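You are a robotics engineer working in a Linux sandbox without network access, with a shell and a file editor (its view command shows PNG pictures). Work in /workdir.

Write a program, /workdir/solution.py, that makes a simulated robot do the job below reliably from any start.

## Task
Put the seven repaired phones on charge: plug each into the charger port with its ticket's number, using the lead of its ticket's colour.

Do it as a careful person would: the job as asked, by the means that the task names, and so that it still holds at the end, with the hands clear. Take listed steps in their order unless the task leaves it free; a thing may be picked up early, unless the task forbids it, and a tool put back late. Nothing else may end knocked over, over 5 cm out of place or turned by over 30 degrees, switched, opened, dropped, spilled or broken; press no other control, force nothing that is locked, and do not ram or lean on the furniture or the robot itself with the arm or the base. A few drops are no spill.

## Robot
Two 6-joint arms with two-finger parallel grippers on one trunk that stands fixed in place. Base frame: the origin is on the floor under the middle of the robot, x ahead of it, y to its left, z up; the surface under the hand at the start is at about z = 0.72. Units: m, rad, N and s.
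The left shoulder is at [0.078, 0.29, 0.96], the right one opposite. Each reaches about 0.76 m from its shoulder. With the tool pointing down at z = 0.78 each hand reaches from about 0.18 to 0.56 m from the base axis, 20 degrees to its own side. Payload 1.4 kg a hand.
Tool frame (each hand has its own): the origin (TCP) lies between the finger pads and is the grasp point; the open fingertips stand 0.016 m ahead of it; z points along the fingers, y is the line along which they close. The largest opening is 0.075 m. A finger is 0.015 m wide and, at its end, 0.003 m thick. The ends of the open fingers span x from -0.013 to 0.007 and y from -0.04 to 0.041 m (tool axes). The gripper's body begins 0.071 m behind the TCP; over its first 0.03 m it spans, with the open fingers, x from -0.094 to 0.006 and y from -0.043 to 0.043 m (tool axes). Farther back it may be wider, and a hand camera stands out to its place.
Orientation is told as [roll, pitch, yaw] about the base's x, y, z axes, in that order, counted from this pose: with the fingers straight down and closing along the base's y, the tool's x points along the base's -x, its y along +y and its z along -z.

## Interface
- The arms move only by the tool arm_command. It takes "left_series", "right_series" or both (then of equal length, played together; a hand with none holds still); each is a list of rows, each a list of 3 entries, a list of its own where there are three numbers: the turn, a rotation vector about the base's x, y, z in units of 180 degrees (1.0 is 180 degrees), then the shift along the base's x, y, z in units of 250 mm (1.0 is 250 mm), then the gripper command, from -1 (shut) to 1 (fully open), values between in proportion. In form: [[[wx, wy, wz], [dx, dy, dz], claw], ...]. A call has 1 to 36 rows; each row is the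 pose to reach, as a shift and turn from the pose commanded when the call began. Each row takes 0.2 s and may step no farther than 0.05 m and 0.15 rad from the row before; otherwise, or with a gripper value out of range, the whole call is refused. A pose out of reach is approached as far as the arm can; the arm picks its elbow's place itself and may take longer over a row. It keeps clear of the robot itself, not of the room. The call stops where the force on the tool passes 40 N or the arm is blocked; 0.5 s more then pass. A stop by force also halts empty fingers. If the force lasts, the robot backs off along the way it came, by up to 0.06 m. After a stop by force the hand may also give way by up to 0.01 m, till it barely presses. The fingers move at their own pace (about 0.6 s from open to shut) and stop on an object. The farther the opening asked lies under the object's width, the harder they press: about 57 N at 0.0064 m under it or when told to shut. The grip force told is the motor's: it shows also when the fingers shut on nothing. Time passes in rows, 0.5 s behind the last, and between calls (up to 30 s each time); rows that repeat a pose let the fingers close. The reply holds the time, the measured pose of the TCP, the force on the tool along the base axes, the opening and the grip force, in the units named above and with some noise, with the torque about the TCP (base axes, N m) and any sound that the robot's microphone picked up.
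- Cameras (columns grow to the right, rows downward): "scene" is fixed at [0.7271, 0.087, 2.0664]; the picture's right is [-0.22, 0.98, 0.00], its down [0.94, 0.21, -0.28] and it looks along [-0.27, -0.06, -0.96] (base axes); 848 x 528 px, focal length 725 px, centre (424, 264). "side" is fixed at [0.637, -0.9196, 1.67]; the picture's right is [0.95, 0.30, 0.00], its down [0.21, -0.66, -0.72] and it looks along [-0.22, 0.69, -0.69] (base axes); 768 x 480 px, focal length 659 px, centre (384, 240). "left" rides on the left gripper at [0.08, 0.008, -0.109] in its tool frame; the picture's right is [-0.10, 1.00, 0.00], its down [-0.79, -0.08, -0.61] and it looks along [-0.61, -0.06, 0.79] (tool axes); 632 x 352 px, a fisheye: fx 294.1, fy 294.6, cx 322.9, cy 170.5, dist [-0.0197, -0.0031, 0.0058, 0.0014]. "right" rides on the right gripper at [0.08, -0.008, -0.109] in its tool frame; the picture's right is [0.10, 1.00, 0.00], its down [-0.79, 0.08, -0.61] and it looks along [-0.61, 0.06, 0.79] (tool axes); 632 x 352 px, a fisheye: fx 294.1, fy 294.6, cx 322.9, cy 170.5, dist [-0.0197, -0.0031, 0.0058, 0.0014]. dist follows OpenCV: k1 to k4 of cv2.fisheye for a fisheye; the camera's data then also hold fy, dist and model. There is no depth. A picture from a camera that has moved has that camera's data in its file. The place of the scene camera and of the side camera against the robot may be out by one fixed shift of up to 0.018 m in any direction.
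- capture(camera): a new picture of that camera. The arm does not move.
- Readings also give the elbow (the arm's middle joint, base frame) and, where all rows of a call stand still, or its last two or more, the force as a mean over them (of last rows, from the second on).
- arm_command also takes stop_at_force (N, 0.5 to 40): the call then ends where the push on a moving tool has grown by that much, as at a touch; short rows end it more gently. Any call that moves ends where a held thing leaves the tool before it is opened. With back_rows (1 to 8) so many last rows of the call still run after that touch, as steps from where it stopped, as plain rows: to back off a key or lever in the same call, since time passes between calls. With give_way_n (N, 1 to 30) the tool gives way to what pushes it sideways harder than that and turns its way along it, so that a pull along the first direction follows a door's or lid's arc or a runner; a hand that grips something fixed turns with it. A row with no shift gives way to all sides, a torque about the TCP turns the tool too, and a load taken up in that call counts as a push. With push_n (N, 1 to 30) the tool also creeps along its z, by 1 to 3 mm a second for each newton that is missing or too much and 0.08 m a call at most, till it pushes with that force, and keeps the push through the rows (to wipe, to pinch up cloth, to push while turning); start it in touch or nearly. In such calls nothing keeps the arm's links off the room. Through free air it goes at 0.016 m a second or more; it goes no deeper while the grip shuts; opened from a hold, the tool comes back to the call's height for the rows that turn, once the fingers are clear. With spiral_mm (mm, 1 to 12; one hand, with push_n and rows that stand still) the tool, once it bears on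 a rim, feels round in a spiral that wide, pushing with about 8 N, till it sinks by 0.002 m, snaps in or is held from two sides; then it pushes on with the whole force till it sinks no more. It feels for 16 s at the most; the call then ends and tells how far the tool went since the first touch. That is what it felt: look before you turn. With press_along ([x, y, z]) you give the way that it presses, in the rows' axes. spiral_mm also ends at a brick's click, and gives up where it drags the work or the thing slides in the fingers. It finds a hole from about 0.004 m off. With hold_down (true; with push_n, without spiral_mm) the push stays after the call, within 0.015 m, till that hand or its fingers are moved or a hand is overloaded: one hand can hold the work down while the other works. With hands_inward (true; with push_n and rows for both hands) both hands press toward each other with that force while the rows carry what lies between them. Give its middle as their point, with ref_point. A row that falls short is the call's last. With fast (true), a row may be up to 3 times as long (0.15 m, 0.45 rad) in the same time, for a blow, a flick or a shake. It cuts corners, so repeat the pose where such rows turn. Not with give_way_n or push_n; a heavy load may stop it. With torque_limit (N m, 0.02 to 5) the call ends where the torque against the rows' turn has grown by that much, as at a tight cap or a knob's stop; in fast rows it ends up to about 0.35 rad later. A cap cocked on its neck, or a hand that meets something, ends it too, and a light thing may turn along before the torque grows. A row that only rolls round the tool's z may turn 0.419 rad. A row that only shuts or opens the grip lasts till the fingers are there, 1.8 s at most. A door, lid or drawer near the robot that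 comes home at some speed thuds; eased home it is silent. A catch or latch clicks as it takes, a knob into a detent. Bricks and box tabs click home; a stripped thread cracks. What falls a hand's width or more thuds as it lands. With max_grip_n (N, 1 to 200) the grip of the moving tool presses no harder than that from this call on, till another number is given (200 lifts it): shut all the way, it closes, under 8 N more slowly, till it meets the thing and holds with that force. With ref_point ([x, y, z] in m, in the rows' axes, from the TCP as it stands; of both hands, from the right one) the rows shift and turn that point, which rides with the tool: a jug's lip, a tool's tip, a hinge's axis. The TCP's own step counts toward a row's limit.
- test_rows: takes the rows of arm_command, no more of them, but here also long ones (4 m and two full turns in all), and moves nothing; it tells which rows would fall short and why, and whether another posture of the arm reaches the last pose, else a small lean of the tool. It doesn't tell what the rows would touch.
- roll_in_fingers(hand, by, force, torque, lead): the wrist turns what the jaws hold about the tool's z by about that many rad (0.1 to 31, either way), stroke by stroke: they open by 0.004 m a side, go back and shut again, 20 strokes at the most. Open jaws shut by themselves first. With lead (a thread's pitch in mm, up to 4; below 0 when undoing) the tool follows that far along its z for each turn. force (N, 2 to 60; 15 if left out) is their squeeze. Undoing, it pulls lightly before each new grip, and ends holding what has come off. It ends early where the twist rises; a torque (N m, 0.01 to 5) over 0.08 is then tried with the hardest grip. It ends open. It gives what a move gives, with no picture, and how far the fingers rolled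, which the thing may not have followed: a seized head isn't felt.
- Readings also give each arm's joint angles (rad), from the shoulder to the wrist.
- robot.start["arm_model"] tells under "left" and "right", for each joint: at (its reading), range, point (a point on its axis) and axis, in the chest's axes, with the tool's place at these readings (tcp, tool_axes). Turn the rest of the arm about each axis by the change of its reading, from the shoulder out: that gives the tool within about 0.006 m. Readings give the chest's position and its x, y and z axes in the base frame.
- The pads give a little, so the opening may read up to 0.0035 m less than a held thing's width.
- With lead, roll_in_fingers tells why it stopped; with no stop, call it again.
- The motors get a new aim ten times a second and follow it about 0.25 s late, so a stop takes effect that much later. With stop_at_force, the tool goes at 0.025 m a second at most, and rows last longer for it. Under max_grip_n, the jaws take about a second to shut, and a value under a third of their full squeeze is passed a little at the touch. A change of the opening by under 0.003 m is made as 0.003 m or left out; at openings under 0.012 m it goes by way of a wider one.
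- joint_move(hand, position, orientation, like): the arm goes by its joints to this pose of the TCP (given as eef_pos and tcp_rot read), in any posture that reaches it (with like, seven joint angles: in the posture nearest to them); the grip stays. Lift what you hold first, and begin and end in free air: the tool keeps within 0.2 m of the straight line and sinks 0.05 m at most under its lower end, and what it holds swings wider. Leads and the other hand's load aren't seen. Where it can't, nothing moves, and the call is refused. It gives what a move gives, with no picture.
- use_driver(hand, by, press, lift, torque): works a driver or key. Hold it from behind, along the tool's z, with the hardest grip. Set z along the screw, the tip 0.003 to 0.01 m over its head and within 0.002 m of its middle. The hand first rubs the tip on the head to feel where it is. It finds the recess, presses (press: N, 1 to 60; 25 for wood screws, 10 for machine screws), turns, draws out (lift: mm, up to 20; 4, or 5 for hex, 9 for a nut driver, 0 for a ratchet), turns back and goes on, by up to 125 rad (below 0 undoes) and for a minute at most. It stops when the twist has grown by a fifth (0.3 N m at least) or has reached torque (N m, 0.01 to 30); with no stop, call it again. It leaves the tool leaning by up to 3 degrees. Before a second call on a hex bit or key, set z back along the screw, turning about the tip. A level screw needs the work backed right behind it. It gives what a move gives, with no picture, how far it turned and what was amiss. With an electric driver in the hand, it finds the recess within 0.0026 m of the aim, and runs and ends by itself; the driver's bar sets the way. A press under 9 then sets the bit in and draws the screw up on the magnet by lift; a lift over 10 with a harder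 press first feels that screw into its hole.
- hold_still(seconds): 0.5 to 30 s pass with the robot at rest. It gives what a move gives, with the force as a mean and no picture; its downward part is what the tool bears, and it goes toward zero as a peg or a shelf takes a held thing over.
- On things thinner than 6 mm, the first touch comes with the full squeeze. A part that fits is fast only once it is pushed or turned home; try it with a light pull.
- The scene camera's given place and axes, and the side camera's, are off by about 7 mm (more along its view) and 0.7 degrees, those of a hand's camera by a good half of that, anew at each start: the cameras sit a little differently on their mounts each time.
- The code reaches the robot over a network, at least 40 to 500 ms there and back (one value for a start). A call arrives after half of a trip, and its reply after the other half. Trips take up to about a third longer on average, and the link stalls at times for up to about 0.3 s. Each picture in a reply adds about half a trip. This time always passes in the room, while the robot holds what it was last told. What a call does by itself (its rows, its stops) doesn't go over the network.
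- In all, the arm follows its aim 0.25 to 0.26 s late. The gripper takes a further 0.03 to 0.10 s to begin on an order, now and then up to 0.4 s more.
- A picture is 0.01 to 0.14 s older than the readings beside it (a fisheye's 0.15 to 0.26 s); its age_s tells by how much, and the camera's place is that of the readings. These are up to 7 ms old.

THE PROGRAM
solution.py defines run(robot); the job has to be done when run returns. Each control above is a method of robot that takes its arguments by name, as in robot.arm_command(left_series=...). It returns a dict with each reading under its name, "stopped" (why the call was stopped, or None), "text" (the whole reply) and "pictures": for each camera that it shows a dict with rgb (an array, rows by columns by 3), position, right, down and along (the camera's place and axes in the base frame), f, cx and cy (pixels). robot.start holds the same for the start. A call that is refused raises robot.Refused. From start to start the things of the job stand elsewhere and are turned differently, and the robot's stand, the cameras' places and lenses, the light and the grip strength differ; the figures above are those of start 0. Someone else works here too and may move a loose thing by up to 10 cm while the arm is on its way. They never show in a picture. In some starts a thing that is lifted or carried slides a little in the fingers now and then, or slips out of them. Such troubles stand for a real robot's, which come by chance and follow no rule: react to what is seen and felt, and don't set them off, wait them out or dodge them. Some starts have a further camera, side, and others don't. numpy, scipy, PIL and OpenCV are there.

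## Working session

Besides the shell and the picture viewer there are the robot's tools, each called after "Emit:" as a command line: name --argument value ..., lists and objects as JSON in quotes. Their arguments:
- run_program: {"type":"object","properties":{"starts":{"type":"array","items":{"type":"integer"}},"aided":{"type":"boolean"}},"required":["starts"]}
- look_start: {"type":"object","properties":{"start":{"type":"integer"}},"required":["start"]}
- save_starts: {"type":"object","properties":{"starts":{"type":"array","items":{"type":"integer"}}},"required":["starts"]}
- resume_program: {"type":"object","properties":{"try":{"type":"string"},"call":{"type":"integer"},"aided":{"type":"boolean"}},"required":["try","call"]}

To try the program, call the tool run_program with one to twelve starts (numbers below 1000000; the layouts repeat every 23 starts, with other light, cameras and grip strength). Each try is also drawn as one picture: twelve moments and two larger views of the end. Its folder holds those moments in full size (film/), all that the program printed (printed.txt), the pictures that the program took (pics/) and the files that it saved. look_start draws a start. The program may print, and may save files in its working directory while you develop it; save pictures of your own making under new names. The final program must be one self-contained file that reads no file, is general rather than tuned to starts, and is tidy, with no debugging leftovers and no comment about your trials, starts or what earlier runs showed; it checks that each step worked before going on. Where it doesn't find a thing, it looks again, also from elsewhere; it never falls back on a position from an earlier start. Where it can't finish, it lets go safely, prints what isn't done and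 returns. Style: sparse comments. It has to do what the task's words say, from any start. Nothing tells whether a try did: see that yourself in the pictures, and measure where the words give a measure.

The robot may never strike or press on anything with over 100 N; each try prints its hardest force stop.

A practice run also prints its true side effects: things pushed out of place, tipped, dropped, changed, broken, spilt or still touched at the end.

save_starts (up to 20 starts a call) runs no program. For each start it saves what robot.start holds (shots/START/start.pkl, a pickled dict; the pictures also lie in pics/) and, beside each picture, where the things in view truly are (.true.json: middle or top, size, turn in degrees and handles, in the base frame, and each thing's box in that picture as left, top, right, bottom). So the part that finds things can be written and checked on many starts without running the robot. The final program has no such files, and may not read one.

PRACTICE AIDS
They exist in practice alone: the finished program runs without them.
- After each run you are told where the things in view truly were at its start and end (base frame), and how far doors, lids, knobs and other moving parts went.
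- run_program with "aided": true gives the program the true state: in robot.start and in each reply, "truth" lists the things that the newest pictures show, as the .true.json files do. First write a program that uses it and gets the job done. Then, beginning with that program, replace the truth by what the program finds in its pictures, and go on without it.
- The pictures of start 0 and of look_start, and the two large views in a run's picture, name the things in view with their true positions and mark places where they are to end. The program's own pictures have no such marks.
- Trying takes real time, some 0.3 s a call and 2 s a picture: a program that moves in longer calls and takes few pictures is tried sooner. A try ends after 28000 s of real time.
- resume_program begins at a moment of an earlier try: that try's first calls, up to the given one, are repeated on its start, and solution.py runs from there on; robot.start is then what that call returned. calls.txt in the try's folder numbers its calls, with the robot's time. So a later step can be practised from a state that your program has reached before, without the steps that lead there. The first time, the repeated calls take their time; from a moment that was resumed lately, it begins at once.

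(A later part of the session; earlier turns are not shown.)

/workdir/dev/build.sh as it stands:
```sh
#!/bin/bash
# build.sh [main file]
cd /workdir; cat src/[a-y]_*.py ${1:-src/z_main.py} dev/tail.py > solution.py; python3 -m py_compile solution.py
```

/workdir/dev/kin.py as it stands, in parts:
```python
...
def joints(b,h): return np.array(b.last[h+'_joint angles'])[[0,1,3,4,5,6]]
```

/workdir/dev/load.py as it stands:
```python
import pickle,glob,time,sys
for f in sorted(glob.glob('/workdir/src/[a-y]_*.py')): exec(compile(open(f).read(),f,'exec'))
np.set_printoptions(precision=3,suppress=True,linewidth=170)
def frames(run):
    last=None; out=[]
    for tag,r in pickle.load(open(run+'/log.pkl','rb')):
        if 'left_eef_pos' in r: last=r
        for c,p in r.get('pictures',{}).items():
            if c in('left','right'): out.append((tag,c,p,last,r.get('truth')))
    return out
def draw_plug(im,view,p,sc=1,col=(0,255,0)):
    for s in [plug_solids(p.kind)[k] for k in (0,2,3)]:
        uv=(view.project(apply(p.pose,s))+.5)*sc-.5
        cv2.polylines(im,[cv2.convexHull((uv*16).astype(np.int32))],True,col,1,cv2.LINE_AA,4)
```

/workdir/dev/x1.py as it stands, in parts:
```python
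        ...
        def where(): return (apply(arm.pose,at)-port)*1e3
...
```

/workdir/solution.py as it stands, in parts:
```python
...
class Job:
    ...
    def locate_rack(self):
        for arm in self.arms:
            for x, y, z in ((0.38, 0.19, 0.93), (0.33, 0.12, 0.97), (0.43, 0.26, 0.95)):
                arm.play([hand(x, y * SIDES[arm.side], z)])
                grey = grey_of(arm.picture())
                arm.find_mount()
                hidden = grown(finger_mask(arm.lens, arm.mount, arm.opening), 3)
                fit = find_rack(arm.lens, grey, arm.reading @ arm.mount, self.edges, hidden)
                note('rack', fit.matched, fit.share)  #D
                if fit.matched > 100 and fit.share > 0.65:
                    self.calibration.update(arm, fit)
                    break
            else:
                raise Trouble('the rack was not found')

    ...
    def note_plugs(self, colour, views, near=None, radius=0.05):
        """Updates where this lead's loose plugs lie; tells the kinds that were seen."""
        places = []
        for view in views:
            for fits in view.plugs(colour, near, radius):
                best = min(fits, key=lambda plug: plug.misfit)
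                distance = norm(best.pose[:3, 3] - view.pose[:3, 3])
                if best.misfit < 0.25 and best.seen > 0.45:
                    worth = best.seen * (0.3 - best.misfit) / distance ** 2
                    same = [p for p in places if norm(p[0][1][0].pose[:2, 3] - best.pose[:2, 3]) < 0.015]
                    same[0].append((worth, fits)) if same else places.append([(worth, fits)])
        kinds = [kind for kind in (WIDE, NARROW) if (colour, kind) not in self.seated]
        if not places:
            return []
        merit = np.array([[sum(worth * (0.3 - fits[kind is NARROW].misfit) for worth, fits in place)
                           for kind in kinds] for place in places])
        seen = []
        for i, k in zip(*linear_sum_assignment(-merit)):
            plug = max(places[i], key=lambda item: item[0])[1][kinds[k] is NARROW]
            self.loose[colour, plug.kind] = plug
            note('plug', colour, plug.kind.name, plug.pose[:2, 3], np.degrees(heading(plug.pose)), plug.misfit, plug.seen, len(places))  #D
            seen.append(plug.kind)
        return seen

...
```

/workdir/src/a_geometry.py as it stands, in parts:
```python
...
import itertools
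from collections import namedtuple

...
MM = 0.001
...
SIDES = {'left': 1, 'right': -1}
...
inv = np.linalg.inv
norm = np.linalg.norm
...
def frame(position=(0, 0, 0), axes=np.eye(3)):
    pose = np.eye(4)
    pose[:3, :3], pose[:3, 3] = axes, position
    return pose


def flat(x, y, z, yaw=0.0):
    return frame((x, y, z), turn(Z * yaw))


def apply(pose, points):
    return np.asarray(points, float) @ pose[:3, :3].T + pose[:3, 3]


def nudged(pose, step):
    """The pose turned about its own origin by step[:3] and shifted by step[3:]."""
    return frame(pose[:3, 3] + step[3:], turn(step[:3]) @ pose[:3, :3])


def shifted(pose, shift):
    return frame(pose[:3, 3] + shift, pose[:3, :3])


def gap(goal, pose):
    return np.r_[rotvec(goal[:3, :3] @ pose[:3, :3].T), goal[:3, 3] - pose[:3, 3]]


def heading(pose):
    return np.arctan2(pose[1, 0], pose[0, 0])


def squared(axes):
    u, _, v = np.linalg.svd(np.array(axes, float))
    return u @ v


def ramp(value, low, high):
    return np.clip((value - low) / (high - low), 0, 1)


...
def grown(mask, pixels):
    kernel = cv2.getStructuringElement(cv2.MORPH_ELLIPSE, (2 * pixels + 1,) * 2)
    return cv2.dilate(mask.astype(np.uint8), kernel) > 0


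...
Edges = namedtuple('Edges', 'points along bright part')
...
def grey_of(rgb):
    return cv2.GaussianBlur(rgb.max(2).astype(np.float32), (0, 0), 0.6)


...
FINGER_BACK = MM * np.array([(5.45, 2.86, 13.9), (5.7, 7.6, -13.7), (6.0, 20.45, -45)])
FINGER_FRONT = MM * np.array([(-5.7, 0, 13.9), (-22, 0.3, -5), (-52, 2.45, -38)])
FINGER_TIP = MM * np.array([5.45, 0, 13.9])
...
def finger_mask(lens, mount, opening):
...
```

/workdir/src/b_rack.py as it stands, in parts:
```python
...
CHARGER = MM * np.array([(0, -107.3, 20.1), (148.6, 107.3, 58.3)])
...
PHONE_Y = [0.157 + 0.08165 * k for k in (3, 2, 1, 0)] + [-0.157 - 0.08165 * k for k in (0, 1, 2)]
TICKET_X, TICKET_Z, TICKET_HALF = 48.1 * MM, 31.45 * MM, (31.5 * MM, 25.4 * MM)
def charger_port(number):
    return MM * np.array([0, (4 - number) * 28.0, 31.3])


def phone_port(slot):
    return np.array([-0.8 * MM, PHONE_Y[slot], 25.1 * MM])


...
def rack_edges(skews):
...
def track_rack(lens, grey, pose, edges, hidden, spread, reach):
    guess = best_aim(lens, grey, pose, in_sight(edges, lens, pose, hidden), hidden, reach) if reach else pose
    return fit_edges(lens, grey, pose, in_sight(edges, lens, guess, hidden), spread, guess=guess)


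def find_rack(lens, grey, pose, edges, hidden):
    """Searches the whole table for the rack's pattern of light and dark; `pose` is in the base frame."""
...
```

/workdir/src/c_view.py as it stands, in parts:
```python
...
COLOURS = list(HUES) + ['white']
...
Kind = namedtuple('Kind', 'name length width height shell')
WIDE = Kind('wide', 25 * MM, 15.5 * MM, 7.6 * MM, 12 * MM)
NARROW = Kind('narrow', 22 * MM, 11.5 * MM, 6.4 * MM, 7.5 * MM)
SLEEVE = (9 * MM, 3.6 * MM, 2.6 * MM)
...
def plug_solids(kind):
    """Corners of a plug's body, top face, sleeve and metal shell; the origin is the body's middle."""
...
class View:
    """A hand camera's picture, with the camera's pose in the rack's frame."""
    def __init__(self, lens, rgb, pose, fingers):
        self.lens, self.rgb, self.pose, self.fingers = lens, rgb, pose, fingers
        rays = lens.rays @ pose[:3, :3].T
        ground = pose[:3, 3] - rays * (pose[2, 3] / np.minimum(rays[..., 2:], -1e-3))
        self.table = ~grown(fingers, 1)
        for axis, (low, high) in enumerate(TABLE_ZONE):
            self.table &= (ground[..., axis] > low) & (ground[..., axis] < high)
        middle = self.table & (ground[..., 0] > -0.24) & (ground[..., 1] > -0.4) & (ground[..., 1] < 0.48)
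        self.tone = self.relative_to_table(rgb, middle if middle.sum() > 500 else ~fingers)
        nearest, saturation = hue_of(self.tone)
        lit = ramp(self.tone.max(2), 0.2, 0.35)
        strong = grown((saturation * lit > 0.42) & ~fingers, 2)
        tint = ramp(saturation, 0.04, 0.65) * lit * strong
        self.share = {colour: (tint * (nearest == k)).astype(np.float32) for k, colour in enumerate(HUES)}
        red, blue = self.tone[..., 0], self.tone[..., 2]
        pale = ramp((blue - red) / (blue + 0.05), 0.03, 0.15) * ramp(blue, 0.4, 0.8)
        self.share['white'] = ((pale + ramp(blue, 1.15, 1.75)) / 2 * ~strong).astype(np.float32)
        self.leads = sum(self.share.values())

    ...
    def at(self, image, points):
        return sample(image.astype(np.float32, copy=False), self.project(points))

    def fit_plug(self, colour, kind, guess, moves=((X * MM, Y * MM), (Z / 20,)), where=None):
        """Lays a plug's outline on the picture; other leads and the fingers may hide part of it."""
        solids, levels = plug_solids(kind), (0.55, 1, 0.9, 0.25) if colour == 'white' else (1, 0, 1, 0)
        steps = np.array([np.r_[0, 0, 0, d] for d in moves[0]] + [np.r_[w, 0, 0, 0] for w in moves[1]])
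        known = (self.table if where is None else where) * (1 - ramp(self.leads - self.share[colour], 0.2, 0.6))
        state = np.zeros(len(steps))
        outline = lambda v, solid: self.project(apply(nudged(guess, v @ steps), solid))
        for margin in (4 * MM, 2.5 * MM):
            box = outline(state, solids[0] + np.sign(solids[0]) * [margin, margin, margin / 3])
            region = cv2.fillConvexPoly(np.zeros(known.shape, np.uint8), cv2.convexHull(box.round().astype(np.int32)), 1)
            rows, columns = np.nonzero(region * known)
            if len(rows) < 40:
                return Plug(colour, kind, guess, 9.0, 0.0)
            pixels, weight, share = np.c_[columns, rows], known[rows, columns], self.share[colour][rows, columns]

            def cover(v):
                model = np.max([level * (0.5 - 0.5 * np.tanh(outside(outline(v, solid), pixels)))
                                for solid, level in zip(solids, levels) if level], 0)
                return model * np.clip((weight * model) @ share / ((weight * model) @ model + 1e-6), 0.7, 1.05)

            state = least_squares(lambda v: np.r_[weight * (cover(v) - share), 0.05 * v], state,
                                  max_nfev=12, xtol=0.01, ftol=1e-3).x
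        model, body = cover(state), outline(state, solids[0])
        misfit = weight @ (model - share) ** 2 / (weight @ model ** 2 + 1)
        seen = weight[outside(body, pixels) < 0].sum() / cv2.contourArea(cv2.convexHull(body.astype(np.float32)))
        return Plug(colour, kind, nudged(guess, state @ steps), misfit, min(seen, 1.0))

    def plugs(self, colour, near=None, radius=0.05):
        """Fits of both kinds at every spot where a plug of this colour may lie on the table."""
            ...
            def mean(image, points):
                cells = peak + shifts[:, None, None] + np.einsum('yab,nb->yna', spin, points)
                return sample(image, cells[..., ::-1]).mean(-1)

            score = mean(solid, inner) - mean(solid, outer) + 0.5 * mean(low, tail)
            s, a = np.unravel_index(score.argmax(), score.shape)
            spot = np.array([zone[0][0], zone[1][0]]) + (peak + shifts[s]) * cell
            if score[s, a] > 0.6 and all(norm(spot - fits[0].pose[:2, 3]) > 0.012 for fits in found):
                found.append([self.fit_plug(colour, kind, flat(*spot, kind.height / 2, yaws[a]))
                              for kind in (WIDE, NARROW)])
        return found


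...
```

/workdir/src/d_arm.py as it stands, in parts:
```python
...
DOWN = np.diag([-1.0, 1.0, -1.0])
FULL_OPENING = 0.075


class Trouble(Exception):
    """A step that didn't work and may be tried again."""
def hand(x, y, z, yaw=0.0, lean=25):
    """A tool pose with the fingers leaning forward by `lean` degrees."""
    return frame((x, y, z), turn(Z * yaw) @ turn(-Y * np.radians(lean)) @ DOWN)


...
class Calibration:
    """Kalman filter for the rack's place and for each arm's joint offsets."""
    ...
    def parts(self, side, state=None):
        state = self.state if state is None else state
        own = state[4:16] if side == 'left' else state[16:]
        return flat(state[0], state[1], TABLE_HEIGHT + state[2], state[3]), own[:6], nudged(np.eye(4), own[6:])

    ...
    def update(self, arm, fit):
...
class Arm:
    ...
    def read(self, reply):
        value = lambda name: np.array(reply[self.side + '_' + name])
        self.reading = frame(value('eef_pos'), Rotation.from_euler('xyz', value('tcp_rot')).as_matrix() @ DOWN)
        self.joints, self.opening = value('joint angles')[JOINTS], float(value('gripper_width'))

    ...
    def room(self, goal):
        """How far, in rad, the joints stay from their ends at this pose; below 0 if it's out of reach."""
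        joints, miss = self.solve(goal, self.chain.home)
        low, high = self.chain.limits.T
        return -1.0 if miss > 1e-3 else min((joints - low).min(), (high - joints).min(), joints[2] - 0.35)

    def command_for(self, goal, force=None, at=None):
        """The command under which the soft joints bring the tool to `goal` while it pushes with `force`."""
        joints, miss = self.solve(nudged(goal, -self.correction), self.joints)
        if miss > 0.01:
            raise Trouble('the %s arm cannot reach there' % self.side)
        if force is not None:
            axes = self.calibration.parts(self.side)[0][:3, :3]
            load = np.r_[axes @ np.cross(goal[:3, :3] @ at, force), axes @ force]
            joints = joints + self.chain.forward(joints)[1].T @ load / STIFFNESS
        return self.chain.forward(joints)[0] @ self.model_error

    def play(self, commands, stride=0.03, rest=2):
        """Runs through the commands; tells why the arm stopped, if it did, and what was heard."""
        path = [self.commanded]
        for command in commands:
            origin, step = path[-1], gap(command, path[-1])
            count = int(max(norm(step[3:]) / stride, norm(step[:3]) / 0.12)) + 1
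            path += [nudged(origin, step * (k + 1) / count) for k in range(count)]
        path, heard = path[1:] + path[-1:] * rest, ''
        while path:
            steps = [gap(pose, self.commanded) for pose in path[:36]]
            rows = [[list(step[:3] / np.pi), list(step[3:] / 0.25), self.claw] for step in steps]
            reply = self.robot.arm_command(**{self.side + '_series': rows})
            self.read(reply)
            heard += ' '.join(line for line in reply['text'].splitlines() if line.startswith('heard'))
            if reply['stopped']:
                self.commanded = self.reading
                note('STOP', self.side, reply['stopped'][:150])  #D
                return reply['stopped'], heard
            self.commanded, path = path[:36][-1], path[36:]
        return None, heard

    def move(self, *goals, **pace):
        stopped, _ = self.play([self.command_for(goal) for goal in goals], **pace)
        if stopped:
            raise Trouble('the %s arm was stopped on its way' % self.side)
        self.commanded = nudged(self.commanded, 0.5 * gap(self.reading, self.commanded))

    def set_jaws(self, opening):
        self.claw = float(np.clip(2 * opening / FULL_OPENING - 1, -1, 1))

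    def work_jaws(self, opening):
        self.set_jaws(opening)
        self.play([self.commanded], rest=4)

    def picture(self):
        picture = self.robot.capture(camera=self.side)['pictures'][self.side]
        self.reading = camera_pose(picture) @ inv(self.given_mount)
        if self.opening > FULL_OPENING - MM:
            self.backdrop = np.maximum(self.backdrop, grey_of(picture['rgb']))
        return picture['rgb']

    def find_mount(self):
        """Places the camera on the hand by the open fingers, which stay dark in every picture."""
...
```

View /workdir/v/a.png

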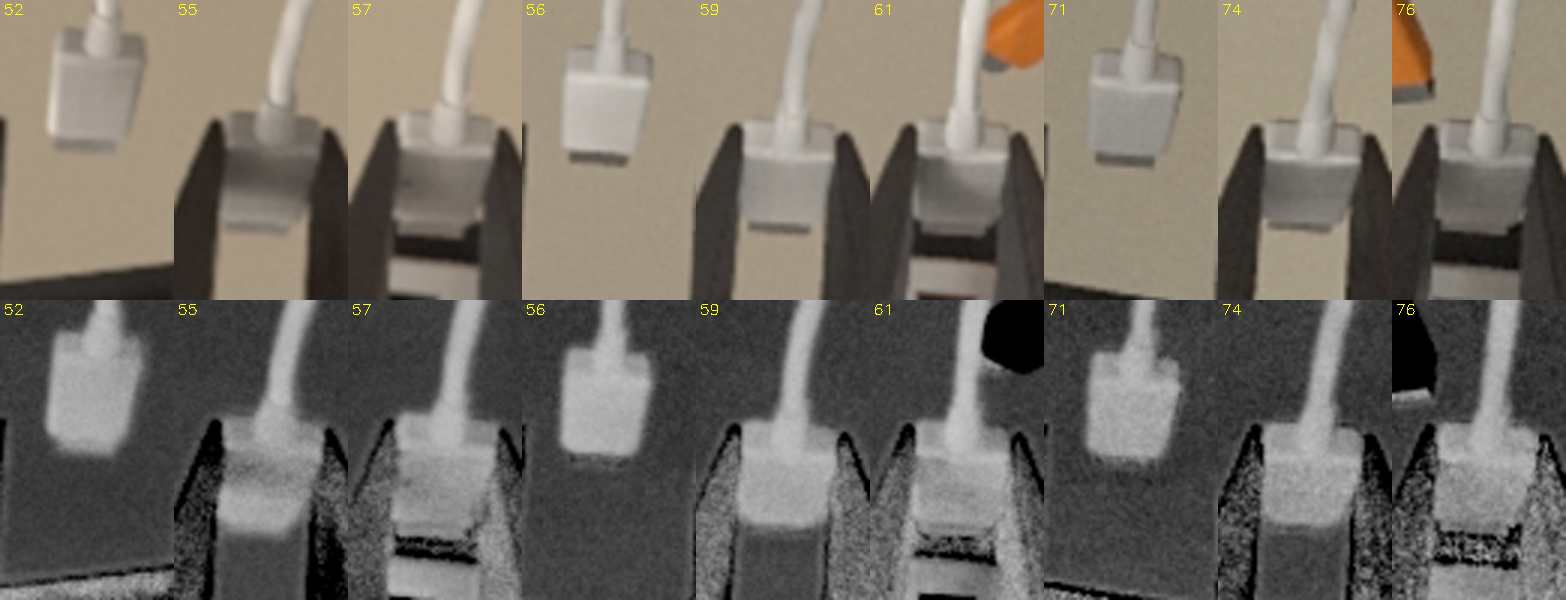

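```bash
cd /workdir; python3 - <<'EOF'
import re
p='src/c_view.py'; s=open(p).read()
s=s.replace("""WIDE = Kind('wide', 25 * MM, 15.5 * MM, 7.6 * MM, 12 * MM)
NARROW = Kind('narrow', 22 * MM, 11.5 * MM, 6.4 * MM, 7.5 * MM)""","""WIDE = Kind('wide', 25 * MM, 15.5 * MM, 7.6 * MM, 10 * MM)
NARROW = Kind('narrow', 22 * MM, 11.5 * MM, 6.4 * MM, 6.5 * MM)
KINDS = (WIDE, NARROW)""")
s=s.replace("""        self.table = ~grown(fingers, 1)
""","""        self.open = ~grown(fingers, 1)
        self.below_ports = ground[..., 0] * pose[2, 3] < 0.018 * (ground[..., 0] - pose[0, 3])
        self.table = self.open.copy()
""")
s=s.replace("""        pale = ramp((blue - red) / (blue + 0.05), 0.03, 0.15) * ramp(blue, 0.4, 0.8)
        self.share['white'] = ((pale + ramp(blue, 1.15, 1.75)) / 2 * ~strong).astype(np.float32)
""","""        pale = ramp((blue - red) / (blue + 0.05), 0.03, 0.15) * ~strong
        self.pale = pale * ramp(blue, 0.28, 0.42)
        self.share['white'] = (pale * ramp(blue, 0.4, 0.8) + ramp(blue, 1.15, 1.75) * ~strong) / 2
""")
s=s.replace("""moves=((X * MM, Y * MM), (Z / 20,)), where=None):""","""moves=((X * MM, Y * MM), (Z / 20,)), raised=False):""")
s=s.replace("""        solids, levels = plug_solids(kind), (0.55, 1, 0.9, 0.25) if colour == 'white' else (1, 0, 1, 0)
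""","""        solids, levels, image = plug_solids(kind), (1, 0, 1, 0), self.share[colour]
        known = (self.open if raised else self.table) * (1 - ramp(self.leads - image, 0.2, 0.6))
        if colour == 'white' and raised:
            levels, image, known = (1, 0, 1, 0.3), self.pale, known * self.below_ports
        elif colour == 'white':
            levels = (0.55, 1, 0.9, 0.25)
""")
s=s.replace("""        known = (self.table if where is None else where) * (1 - ramp(self.leads - self.share[colour], 0.2, 0.6))
""","")
s=s.replace("known[rows, columns], self.share[colour][rows, columns]","known[rows, columns], image[rows, columns]")
s=s.replace("""                found.append([self.fit_plug(colour, kind, flat(*spot, kind.height / 2, yaws[a]))
                              for kind in (WIDE, NARROW)])
        return found
""","""                found.append([self.fit_plug(colour, kind, flat(*spot, kind.height / 2, yaws[a])) for kind in KINDS])
        return found

    def clutter(self, pose, xs, ys, ignore=None):
        \"\"\"The share of a patch, given in mm in the pose's axes, that leads cover or that can't be seen.\"\"\"
        x, y = np.meshgrid(xs, ys)
        points = apply(flat(*pose[:2, 3], 2 * MM, heading(pose)), MM * np.dstack([x, y, 0 * x]))
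        leads = self.at(self.leads - self.share.get(ignore, 0), points)
        return np.mean(ramp(leads, 0.25, 0.6) + 0.3 * (1 - self.at(self.open, points)))
""")
open(p,'w').write(s)
p='src/d_arm.py'; s=open(p).read()
s=s.replace("""            if reply['stopped']:
                self.commanded = self.reading
                note('STOP', self.side, reply['stopped'][:150])  #D
                return reply['stopped'], heard
""","""            if reply['stopped'] or 'out of reach' in reply['text']:
                self.commanded = self.reading
                note('STOP', self.side, str(reply['stopped'])[:150], [line[:160] for line in reply['text'].splitlines() if 'reach' in line])  #D
                return True, heard
""")
s=s.replace("""        return None, heard
""","""        if heard: note(heard)  #D
        return False, heard
""")
s=s.replace('''"""Runs through the commands; tells why the arm stopped, if it did, and what was heard."""''','''"""Runs through the commands; tells whether the arm was stopped, and what was heard."""''')
s=s.replace("""    def command_for(self""","""    def can_reach(self, goal):
        \"\"\"Whether the joints allow the pose and the camera stays clear of the robot's body.\"\"\"
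        camera = apply(self.calibration.parts(self.side)[0] @ goal, self.mount[:3, 3])
        return (camera[0] > BODY_FRONT or camera[2] > BODY_TOP) and self.room(goal) > 0.05

    def command_for(self""")
s=s.replace("FULL_OPENING = 0.075\n","FULL_OPENING = 0.075\nBODY_FRONT, BODY_TOP = 0.203, 0.895\n")
open(p,'w').write(s)
EOF
cat > src/e_job.py <<'EOF'

# ---------------------------------------------------------------- grips and routes

TRAVEL_HEIGHT, CARRY_HEIGHT = 0.085, 0.062
ROOM_SIDES = (-0.50, 0.53)
LEAD_LENGTH, LEAD_SPAN = 0.42, 0.35
WORKING_LEAN, LEANS = 25, (25, 12, 0, -10)
INSET = 3 * MM

Grip = namedtuple('Grip', 'arm lean backwards')


def tip_of(kind):
    return X * (kind.length / 2 + kind.shell)


def seated_pose(port, kind):
    return frame(port - X * kind.length / 2)


def fingertip_height(tool):
    return apply(tool, [FINGER_TIP, FINGER_FRONT[0]])[:, 2].min()


def grip_pose(place, kind, grip, along=0.0, lift=0.0):
    """The tool pose whose fingertips stand `lift` over the table at the rear of a plug that lies at `place`."""
    tool = hand(0, 0, 0, lean=grip.lean)
    shift = X * (INSET + along - kind.length / 2 - apply(tool, FINGER_TIP)[0]) + Z * (lift - fingertip_height(tool))
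    return flat(*place[:2, 3], 0, heading(place) + np.pi * grip.backwards) @ shifted(tool, shift)


def clear_of_room(tool):
    corners = np.vstack([FINGER_BACK, FINGER_FRONT + Y * FINGER_BACK]) + Y * 0.012
    x, y, z = apply(tool, np.vstack([corners, corners * [1, -1, 1], (0.09, 0, -0.11), (0, 0, -0.2)])).T
    top = np.where(abs(y) < CHARGER[1, 1] + 0.01, CHARGER[1, 2], TICKET_Z) + 4 * MM
    return not ((x > -2 * MM) & (z < top)).any() and ROOM_SIDES[0] < y.min() and y.max() < ROOM_SIDES[1]


def can_grip(place, kind, grip):
    low = grip_pose(place, kind, grip)
    return clear_of_room(low) and grip.arm.can_reach(low) and grip.arm.can_reach(shifted(low, Z * 0.05))


def can_insert(arm, kind, port):
    tool = shifted(grip_pose(seated_pose(port, kind), kind, Grip(arm, WORKING_LEAN, False)), Z * port[2])
    return arm.can_reach(shifted(tool, X * 0.008)) and arm.can_reach(shifted(tool, Z * 0.04 - X * 0.04))


def hanging_loop(ends):
    """Roughly where a lead lies once both its ends are plugged in."""
    middle, half = (ends[0][1] + ends[1][1]) / 2, abs(ends[0][1] - ends[1][1]) / 2
    depth = np.sqrt(max(2 * (LEAD_LENGTH / np.pi) ** 2 - half ** 2, 0))
    angles = np.linspace(0, np.pi, 40)
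    return np.c_[-0.033 - depth * np.sin(angles), middle + half * np.cos(angles)]


def centred(pose):
    """A held plug's pose in the tool's frame; the jaws centre it and square it to themselves."""
    x, y = pose[:3, 0] * [1, 0, 1], Y * np.sign(pose[1, 1])
    return frame(pose[:3, 3] * [1, 0, 1], squared(np.c_[x, y, np.cross(x, y)]))


# ---------------------------------------------------------------- pushing a plug in

FLEX = 0.33 * MM
STANDOFF = 0.022
AIMS = [(0, 0), (0, 0), (0, 0), (0.9, 0), (-0.9, 0), (0, 1.5), (0, -1.5), (1.7, 0), (-1.7, 0)]


class Insertion:
    """Brings the tip of the held plug into a port by feel, through the arm's soft joints."""

    def __init__(self, arm, port):
        self.arm, self.port = arm, port
        self.tip = apply(arm.held.pose, tip_of(arm.held.kind))
        self.trim, self.clicked = np.zeros(3), False

    def tool_at(self, offset):
        return frame(self.port + offset - tip_of(self.arm.held.kind)) @ inv(self.arm.held.pose)

    @property
    def offset(self):
        return apply(self.arm.pose, self.tip) - self.port

    def press(self, centre, steps):
        """Each step is a shift ahead and a shift up from the centre, in mm, and a push in N."""
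        commands = [self.arm.command_for(self.tool_at(centre + self.trim + X * (x * MM + push * FLEX) + Z * z * MM),
                                         X * push, self.tip) for x, z, push in steps]
        self.clicked |= 'snap' in self.arm.play(commands)[1]
        if self.arm.opening < self.arm.held.kind.width - 4 * MM:
            raise Trouble('the plug left the fingers')
        return self.offset

    def steer(self, aim, gain):
        self.trim += gain * np.clip(aim - self.offset, -3 * MM, 3 * MM) * [0, 1, 1]

    def run(self):
        self.press(np.zeros(3), [(x, 0, 0) for x in (-16, -11, -7, -4)])
        note('near', self.offset)  #D
        self.steer(np.zeros(3), 0.8)
        face = self.press(np.zeros(3), [(-2, 0, 0), (0, 0, 1), (1, 0, 2)])[0]
        note('touch', self.offset)  #D
        self.steer(np.zeros(3), 0.4)
        for y, z in AIMS:
            aim = np.array([min(face, 4 * MM), y * MM, z * MM + np.clip(0.5 * (face - 1.0 * MM), -2 * MM, 2 * MM)])
            sweep = [(0, z, 2.5) for z in (0, 2.5, 5, 5, 2.5, 0, -2.5, -5, -5, -2, 1, 2.5, 0)]
            pulse = [(1, 0, 5), (2, 0, 8), (2, 0, 10), (2, 0, 10), (2, 0, 10), (1, 0, 5), (0, 0, 2)]
            depth = self.press(aim, [(-4, 0, 0), (-4, 0, 0), (-2, 0, 0)] + sweep + pulse)[0]
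            note('try', aim, self.offset, self.trim)  #D
            if self.clicked or depth > min(face, 1.8 * MM) + 1.2 * MM:
                if self.push_home(face):
                    return True
            else:
                face = min(face, depth)
            self.steer(aim, 0.7)
        return False

    def push_home(self, face):
        home = face + self.arm.held.kind.shell - 2.5 * MM
        for push in (15, 18, 22):
            if self.clicked:
                break
            before = self.offset
            shares = ((1, 0.3), (2, 0.55), (3, 0.8), (4, 1), (4, 1), (4, 1), (3, 0.7), (2, 0.4), (1, 0.1))
            depth = self.press(before, [(x, 0, share * push) for x, share in shares])[0]
            note('push', push, self.offset)  #D
            if depth < face + 2 * MM and not self.clicked:
                return False
        return self.clicked or self.offset[0] > home


# ---------------------------------------------------------------- the job

LOOKOUTS = ((-0.07, 0.25, 0.21, 25), (-0.19, 0.30, 0.17, 15), (-0.19, 0.09, 0.17, 15))
FURTHER_LOOKOUTS = ((-0.12, 0.04, 0.15, 0), (-0.12, 0.18, 0.15, 0), (-0.12, 0.33, 0.15, 0),
                    (-0.2, 0.33, 0.2, -12), (-0.2, 0.1, 0.2, -12))
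TRIES_PER_PLUG = 7


class Job:
    def __init__(self, robot):
        self.calibration = Calibration()
        self.arms = [Arm(robot, side, self.calibration) for side in SIDES]
        self.edges = rack_edges([0] * 7)
        self.tickets, self.ports, self.loose, self.seated = {}, {}, {}, set()
        self.setbacks, self.lead_in_hand = Counter(), None

    # ------------------------------------------------------------ seeing

    def look(self, arm):
        rgb, fingers = arm.picture(), finger_mask(arm.lens, arm.mount, arm.opening)
        hidden, expected = grown(fingers, 3), self.calibration.tool(arm) @ arm.mount
        bare = np.ones(len(self.edges.points), bool)
        for key in self.seated:
            bare &= norm(self.edges.points - self.ports[key], axis=1) > 0.015
        edges = Edges(*(column[bare] for column in self.edges))
        for spread, reach in (((0.008, 0.003), 6), ((0.03, 0.01), 16)):
            fit = track_rack(arm.lens, grey_of(rgb), expected, edges, hidden, spread, reach)
            if fit.share > 0.5:
                self.calibration.update(arm, fit)
                arm.correction = gap(fit.pose @ inv(arm.mount), self.calibration.tool(arm))
                break
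        view = View(arm.lens, rgb, arm.pose @ arm.mount, fingers)
        note('look', arm.side, fit.matched, fit.share, gap(fit.pose, expected) * 1e3, view=view, arm=arm)  #D
        return view

    def look_from(self, arm, x, y, z, lean):
        self.make_way(arm)
        with suppress(Trouble):
            self.travel(arm, hand(x, 0.03 + SIDES[arm.side] * y, z, lean=lean))
        return self.look(arm)

    def locate_rack(self):
        for arm in self.arms:
            for x, y, z in ((0.38, 0.19, 0.93), (0.33, 0.12, 0.97), (0.43, 0.26, 0.95)):
                arm.play([hand(x, y * SIDES[arm.side], z)])
                grey = grey_of(arm.picture())
                arm.find_mount()
                hidden = grown(finger_mask(arm.lens, arm.mount, arm.opening), 3)
                fit = find_rack(arm.lens, grey, arm.reading @ arm.mount, self.edges, hidden)
                note('rack', fit.matched, fit.share)  #D
                if fit.matched > 100 and fit.share > 0.65:
                    self.calibration.update(arm, fit)
                    break
            else:
                raise Trouble('the rack was not found')

    def survey(self):
        views = []
        for arm in self.arms:
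            views += [self.look_from(arm, *lookout) for lookout in LOOKOUTS]
            arm.find_mount()
        for slot in range(7):
            self.tickets[slot] = ticket = self.read_ticket(slot, views)
            self.ports[ticket.colour, WIDE] = charger_port(ticket.number)
            self.ports[ticket.colour, NARROW] = phone_port(slot)
        note('tickets', [(t.colour, int(t.number)) for t in self.tickets.values()])  #D
        self.edges = rack_edges([self.tickets[slot].skew for slot in range(7)])
        for colour in COLOURS:
            self.note_plugs(colour, views)

    def read_ticket(self, slot, views):
        arm = self.arms[PHONE_Y[slot] < 0]
        for x, z in ((-0.04, 0.15), (-0.08, 0.12), (-0.02, 0.19), (None, None)):
            readings = [ticket for ticket in (read_ticket(view, slot) for view in views) if ticket and all(
                ticket.colour != other.colour and ticket.number != other.number for other in self.tickets.values())]
            if readings:
                return max(readings, key=lambda ticket: ticket.clarity)
            if x is not None:
                views = [self.look_from(arm, x, abs(PHONE_Y[slot]) - 0.03, z, WORKING_LEAN)]
        raise Trouble('a ticket could not be read')

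    def note_plugs(self, colour, views, near=None):
        """Updates where this lead's loose plugs lie; tells the kinds that were seen."""
        kinds = [kind for kind in KINDS if (colour, kind) not in self.seated]
        taken = [seated_pose(self.ports[key], key[1])[:3, 3] for key in self.seated if key[0] == colour]
        places = []
        for view in views:
            for fits in view.plugs(colour, near):
                best = min(fits, key=lambda plug: plug.misfit)
                ray = best.pose[:3, 3] - view.pose[:3, 3]
                if any(norm(np.cross(point - best.pose[:3, 3], ray)) < 0.015 * norm(ray) for point in taken):
                    continue
                if best.misfit < 0.25 and best.seen > 0.45:
                    worth = best.seen * (0.3 - best.misfit) / (ray @ ray)
                    same = [p for p in places if norm(p[0][1][0].pose[:2, 3] - best.pose[:2, 3]) < 0.015]
                    same[0].append((worth, fits)) if same else places.append([(worth, fits)])
        if not places:
            return []
        merit = np.array([[sum(worth * (0.3 - fits[kind is NARROW].misfit) for worth, fits in place)
                           for kind in kinds] for place in places])
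        seen = []
        for i, k in zip(*linear_sum_assignment(-merit)):
            plug = max(places[i], key=lambda item: item[0])[1][kinds[k] is NARROW]
            self.loose[colour, plug.kind] = plug
            note('plug', colour, plug.kind.name, plug.pose[:2, 3], np.degrees(heading(plug.pose)), plug.misfit, plug.seen, len(places))  #D
            seen.append(plug.kind)
        return seen

    def search(self, key):
        colour, kind = key
        lookouts = list(itertools.product(self.arms, LOOKOUTS + FURTHER_LOOKOUTS))
        last = self.last_seen.get(key, self.ports[key])[1]
        for arm, lookout in sorted(lookouts, key=lambda item: abs(SIDES[item[0].side] * item[1][1] - last)):
            if kind in self.note_plugs(colour, [self.look_from(arm, *lookout)]):
                return
        raise Trouble('it was not found')

    def how_far_out(self, view, key):
        """How far a plug stands out from its seat; None if it isn't in its port."""
        home = seated_pose(self.ports[key], key[1])
        plug = view.fit_plug(*key, home, ((X * MM,), ()), raised=True)
        note('seat', key[0], key[1].name, gap(plug.pose, home)[3:], plug.misfit, plug.seen)  #D
        return home[0, 3] - plug.pose[0, 3] if plug.misfit < 0.45 else None

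    # ------------------------------------------------------------ moving about

    def make_way(self, arm):
        for other in self.arms:
            park = hand(0.26, 0.32 * SIDES[other.side], 0.98, lean=10)
            if other is not arm and norm(gap(park, other.reading)[3:]) > 0.02:
                other.play([shifted(other.reading, Z * max(0, 0.86 - other.reading[2, 3])), park], 0.04, rest=0)

    def travel(self, arm, goal, height=TRAVEL_HEIGHT, **pace):
        """To the goal by way of a safe height, clear of the rack and of the robot's body."""
        route = []
        if norm(gap(goal, arm.pose)[3:5]) > 0.03:
            ends = [shifted(pose, Z * max(0, height - pose[2, 3])) for pose in (arm.pose, goal)]
            rack = self.calibration.parts(arm.side)[0]
            for share in np.linspace(0, 1, 7):
                pose = nudged(ends[0], share * gap(ends[1], ends[0]))
                camera = apply(rack @ pose, arm.mount[:3, 3])
                route.append(shifted(pose, X * max(0, BODY_FRONT - camera[0]) * (camera[2] < BODY_TOP)))
        arm.move(*route, goal, **pace)

    # ------------------------------------------------------------ picking up and putting down

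    def pick(self, key, grip):
        (colour, kind), arm = key, grip.arm
        self.make_way(arm)
        arm.set_jaws(kind.width + 14 * MM)
        planned = self.loose.pop(key).pose
        self.last_seen[key] = planned[:3, 3]
        hovers = [grip_pose(planned, kind, grip, along, 0.05) for along in (-0.03, -0.015, 0)]
        self.travel(arm, next(filter(arm.can_reach, hovers), hovers[-1]))
        view = self.look(arm)
        if kind not in self.note_plugs(colour, [view], planned[:3, 3]):
            raise Trouble('it is not where it was')
        plug = self.loose[key]
        if norm(gap(plug.pose, planned)[3:]) > 0.025 or abs(gap(plug.pose, planned)[2]) > 0.4 or not can_grip(plug.pose, kind, grip):
            note('moved')  #D
            return False
        self.travel(arm, grip_pose(plug.pose, kind, grip, lift=0.018), 0.05)
        view = self.look(arm)
        plug = view.fit_plug(colour, kind, plug.pose)
        if plug.misfit > 0.35:
            raise Trouble('it is not where it was')
        along, opening = self.touchdown(view, plug, grip)
        if opening < kind.width + 12 * MM:
            arm.work_jaws(opening)
        route = [grip_pose(plug.pose, kind, grip, along, lift) for lift in (0.016, 1 * MM)] if along else []
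        route += [grip_pose(plug.pose, kind, grip, 0, lift) for lift in [0] * bool(along) + [-3 * MM]]
        arm.play([arm.command_for(goal) for goal in route], stride=0.006)
        note('down', gap(arm.pose, route[-1]) * 1e3, plug.misfit)  #D
        arm.work_jaws(0)
        self.take_hold(arm, plug, grip)
        del self.loose[key]
        return True

    def touchdown(self, view, plug, grip):
        """Where along the plug, and how far apart, the fingertips come down without landing on a lead."""
        foot = flat(*plug.pose[:2, 3], 0, heading(plug.pose) + np.pi * grip.backwards)
        rear, options = (INSET - plug.kind.length / 2) / MM, []
        for along, spare in itertools.product(range(-32, 13, 4), (14, 8)):
            xs, half = rear + along + np.arange(-3, 13), (plug.kind.width / MM + spare) / 2
            under = half + np.arange(-2, 5)
            between = np.arange(-half, half + 1)
            cost = view.clutter(foot, xs, np.r_[under, -under]) + view.clutter(foot, xs, between, plug.colour)
            if grip.arm.can_reach(grip_pose(plug.pose, plug.kind, grip, along * MM)):
                options.append((cost + 0.02 * bool(along) + 0.001 * abs(along) - 0.002 * spare, along, spare, cost))
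        best = min(options, default=(0, 0, 14, 0))
        note('touchdown', best[1:], [round(o[3], 2) for o in options if o[1] == 0])  #D
        return best[1] * MM, plug.kind.width + best[2] * MM

    def take_hold(self, arm, plug, grip):
        """Checks the grip and measures how the plug sits in it."""
        kind = plug.kind
        note('width', arm.opening)  #D
        if abs(arm.opening - (kind.width - 0.7 * MM)) > 1.2 * MM:
            raise Trouble('the fingers did not close on it alone')
        lying = centred(inv(arm.pose) @ plug.pose)
        view = self.look(arm)
        height = fingertip_height(arm.pose)
        guess = arm.pose @ lying
        guess = flat(*guess[:2, 3], kind.height / 2 + (height if height < 1.8 * MM else 0), heading(guess))
        plug = view.fit_plug(plug.colour, kind, guess, ((guess[:3, 0] * MM,), ()), raised=True)
        inset = apply(inv(plug.pose) @ arm.pose, FINGER_TIP)[0] * (-1 if grip.backwards else 1) + kind.length / 2
        note('held', height * 1e3, inset * 1e3, gap(plug.pose, guess)[3:], plug.misfit, plug.seen)  #D
        if plug.misfit > 0.35 or not -3 * MM < inset < (6.2 if kind is WIDE else 9) * MM:
            raise Trouble('it sits badly in the fingers')
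        arm.held = plug._replace(pose=centred(inv(arm.pose) @ plug.pose))
        self.covered = view.clutter(plug.pose, np.arange(0, 30), np.arange(-8, 9), plug.colour)

    def lift(self, arm, grip):
        """Draws the plug back from under any lead across its nose, then lifts it."""
        back = shifted(arm.pose, Z * 3 * MM - 0.025 * (arm.pose @ arm.held.pose)[:3, 0])
        route = [back] if self.covered > 0.06 and not grip.backwards and arm.can_reach(back) else []
        note('covered', self.covered, len(route))  #D
        top = route[-1] if route else arm.pose
        arm.move(*route, shifted(top, Z * (CARRY_HEIGHT - top[2, 3])), stride=0.012, rest=0)

    def check_hold(self, arm):
        """Looks at the held plug and follows a small slide in the fingers."""
        view, held = self.look(arm), arm.held
        guess = arm.pose @ held.pose
        across = np.cross(guess[:3, 3] - view.pose[:3, 3], guess[:3, 1])
        plug = view.fit_plug(held.colour, held.kind, guess, ((across / norm(across) * MM,), ()), raised=True)
        both = view.fit_plug(held.colour, held.kind, guess, ((across / norm(across) * MM,), (guess[:3, 1] / 20,)), raised=True)  #D
        slide = norm(gap(plug.pose, guess)[3:])
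        note('hold', arm.opening, gap(plug.pose, guess)[3:], plug.misfit, plug.seen, 'pitch', np.degrees(gap(both.pose, guess)[1]), both.misfit)  #D
        if plug.misfit > 0.4 or slide > 3 * MM:
            raise Trouble('it slid in the fingers')
        if slide > 0.6 * MM:
            arm.held = plug._replace(pose=centred(inv(arm.pose) @ plug.pose))

    def put_down(self, arm):
        """Lays the held plug on a free spot from which it can be taken on toward its port."""
        held = arm.held
        key, kind = (held.colour, held.kind), held.kind
        port, other = self.ports[key], self.other_end(key)
        finishers = [Grip(a, WORKING_LEAN, False) for a in self.arms if can_insert(a, kind, port)]
        others = [plug.pose[:2, 3] for plug in self.loose.values()]
        tool_at = lambda spot, lift=0.0: shifted(spot @ inv(held.pose), Z * lift)
        options = []
        for yaws in ((0,), (0.6, -0.6), (1.2, -1.2), (1.7, -1.7)):
            for x, y, yaw in itertools.product(np.arange(-0.16, -0.06, 0.015), np.arange(-0.36, 0.42, 0.015), yaws):
                spot = flat(x, y, kind.height / 2, yaw)
                slack = LEAD_SPAN if other is None else LEAD_SPAN - norm(spot[:2, 3] - other[:2])
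                if slack > 0 and all(norm(spot[:2, 3] - point) > 0.035 for point in others):
                    options.append((0.4 * abs(y - port[1]) + 0.5 * abs(x + 0.085), spot))
            options = [(cost, spot) for cost, spot in options if arm.can_reach(tool_at(spot)) and clear_of_room(tool_at(spot))]
            if options:
                break
        else:
            raise Trouble('there is no place to lay it')
        options = [(cost + 1.0 * (not any(can_grip(spot, kind, grip) for grip in finishers)), spot) for cost, spot in options]
        spot = min(options, key=lambda option: option[0])[1]
        self.travel(arm, tool_at(spot, 0.05), CARRY_HEIGHT)
        view = self.look(arm)
        clutter = lambda spot: view.clutter(spot, np.arange(-26, 24, 2), np.arange(-20, 21, 2), held.colour)
        spot = min(options, key=lambda option: option[0] + clutter(option[1]))[1]
        note('put', spot[:2, 3], clutter(spot), len(options))  #D
        self.travel(arm, tool_at(spot, 0.012), CARRY_HEIGHT, rest=0)
        arm.play([arm.command_for(tool_at(spot, -1 * MM))], stride=0.006)
        self.loose[key] = held._replace(pose=spot)
        self.let_go(arm, 14 * MM)

    def let_go(self, arm, spare):
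        arm.held = None
        arm.work_jaws(min(arm.opening + spare, FULL_OPENING))
        here = arm.pose
        back = -0.025 * X * (here[0, 3] > -0.06)
        arm.move(shifted(here, Z * 0.02 + back / 5), shifted(here, Z * max(0.03, 0.075 - here[2, 3]) + back), stride=0.015)

    # ------------------------------------------------------------ plugging in

    def plug_in(self, arm, key):
        port = self.ports[key]
        for _ in range(2):
            self.travel(arm, Insertion(arm, port).tool_at(-X * STANDOFF), CARRY_HEIGHT)
            self.check_hold(arm)
            if Insertion(arm, port).run():
                break
        else:
            arm.move(Insertion(arm, port).tool_at(-X * STANDOFF))
            raise Trouble('it would not go into its port')
        arm.play([arm.reading], rest=0)
        self.seated.add(key)
        self.let_go(arm, 8 * MM)
        self.how_far_out(self.look(arm), key)

    # ------------------------------------------------------------ planning

    def other_end(self, key):
        other = key[0], NARROW if key[1] is WIDE else WIDE
        if other in self.seated:
            return self.ports[other]
        return self.loose[other].pose[:3, 3] if other in self.loose else None

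    def next_lead(self, todo):
        """The first lead of the order in which plugged leads come to lie over the fewest loose plugs."""
        colours = sorted({colour for colour, _ in todo})
        if self.lead_in_hand in colours:
            return self.lead_in_hand
        cover = Counter()
        for first in colours:
            loop = hanging_loop([self.ports[first, kind] for kind in KINDS])
            for (second, _), plug in self.loose.items():
                cover[first, second] += np.exp(-(norm(loop - plug.pose[:2, 3], axis=1).min() / 0.035) ** 2)
        return min(itertools.permutations(colours),
                   key=lambda order: sum(cover[pair] for pair in itertools.combinations(order, 2)))[0]

    def plan(self, key):
        """The best grip on a loose plug, and whether it can go straight on to its port."""
        place, port, other = self.loose[key].pose, self.ports[key], self.other_end(key)
        within = other is None or norm(port[:2] - other[:2]) < LEAD_SPAN
        options = []
        for grip in itertools.starmap(Grip, itertools.product(self.arms, LEANS, (False, True))):
            if can_grip(place, key[1], grip):
                direct = within and grip[1:] == (WORKING_LEAN, False) and can_insert(grip.arm, key[1], port)
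                away = SIDES[grip.arm.side] * -(place[1, 3] + port[1])
                options.append(((not direct, grip.backwards, not direct and not can_insert(grip.arm, key[1], port), -grip.lean, away), grip, direct))
        if not options:
            raise Trouble('it lies out of reach')
        return min(options, key=lambda option: option[0])[1:]

    def advance(self, key):
        if key not in self.loose:
            self.search(key)
        grip, direct = self.plan(key)
        note('== advance', key[0], key[1].name, grip.arm.side, grip.lean, grip.backwards, direct)  #D
        if self.pick(key, grip):
            self.lift(grip.arm, grip)
            self.plug_in(grip.arm, key) if direct else self.put_down(grip.arm)

    def urgency(self, key):
        """Ends that can go straight in come first, then those farthest from their ports."""
        with suppress(Trouble, KeyError):
            return not self.plan(key)[1], -abs(self.loose[key].pose[1, 3] - self.ports[key][1])
        return False, -1.0

    def recover(self):
        for arm in self.arms:
            if arm.held and arm.opening > 4 * MM:
                with suppress(Trouble):
                    self.put_down(arm)
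            if arm.held or arm.pose[2, 3] < 0.04:
                if arm.held:
                    self.last_seen[arm.held[:2]] = arm.pose[:3, 3]
                with suppress(Trouble):
                    self.let_go(arm, 10 * MM)

    def work(self):
        self.last_seen = {}
        self.locate_rack()
        self.survey()
        for _ in range(90):
            todo = [key for key in self.ports if key not in self.seated and self.setbacks[key] < TRIES_PER_PLUG]
            if not todo:
                break
            self.lead_in_hand = self.next_lead(todo)
            key = min((key for key in todo if key[0] == self.lead_in_hand), key=self.urgency)
            try:
                self.advance(key)
            except Trouble as trouble:
                note('!! TROUBLE', key[0], key[1].name, trouble)  #D
                self.setbacks[key] += 1
                self.recover()
        for arm in self.arms:
            for y in (0.03, 0.25):
                view = self.look_from(arm, -0.06, y, 0.13, WORKING_LEAN)
                for key in self.seated:  #D
                    if abs(self.ports[key][1] - view.pose[1, 3]) < 0.13: self.how_far_out(view, key)  #D
        self.make_way(None)
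EOF
sed -i 's/^from collections import namedtuple/from collections import Counter, namedtuple\nfrom contextlib import suppress/' src/a_geometry.py
cat > src/z_main.py <<'EOF'


def run(robot):
    job = Job(robot)
    try:
        job.work()
    except Trouble as trouble:
        print('Stopped early: %s.' % trouble)
    for colour, kind in itertools.product(COLOURS, KINDS):
        if (colour, kind) not in job.seated:
            print('Not done: the %s plug of the %s lead is not in its port.' % (kind.name, colour))
EOF
sed -i 's/^KINDS=/KN=/; s/KINDS\[r/KN[r/' dev/vn.py
dev/build.sh; python3 - <<'EOF'
exec(open('/workdir/dev/load.py').read())
note=lambda *a,**k:None
st=pickle.load(open('/workdir/shots/0/start.pkl','rb'))
class R: start=st
j=Job(R); j.calibration.state[:4]=[.49,-.06,0,0]
a=j.arms[0]; t=time.time()
for k in range(20): a.can_reach(hand(-.1,.1,.02))
print((time.time()-t)/20)
t=time.time()
for k in range(20): a.can_reach(hand(-.06,-.3,.02))
print((time.time()-t)/20)
for arm in j.arms:
    print(arm.side,[can_insert(arm,WIDE,charger_port(n)) for n in range(1,8)],[can_insert(arm,NARROW,phone_port(n)) for n in range(7)])
EOF
```

```text
0.001269686222076416
0.004355931282043457
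left [np.True_, np.True_, np.True_, np.True_, np.True_, False, False] [np.True_, np.True_, np.True_, np.True_, False, False, False]
right [np.True_, np.True_, np.True_, np.True_, np.True_, np.True_, np.True_] [False, False, False, np.True_, np.True_, np.True_, np.True_]
```

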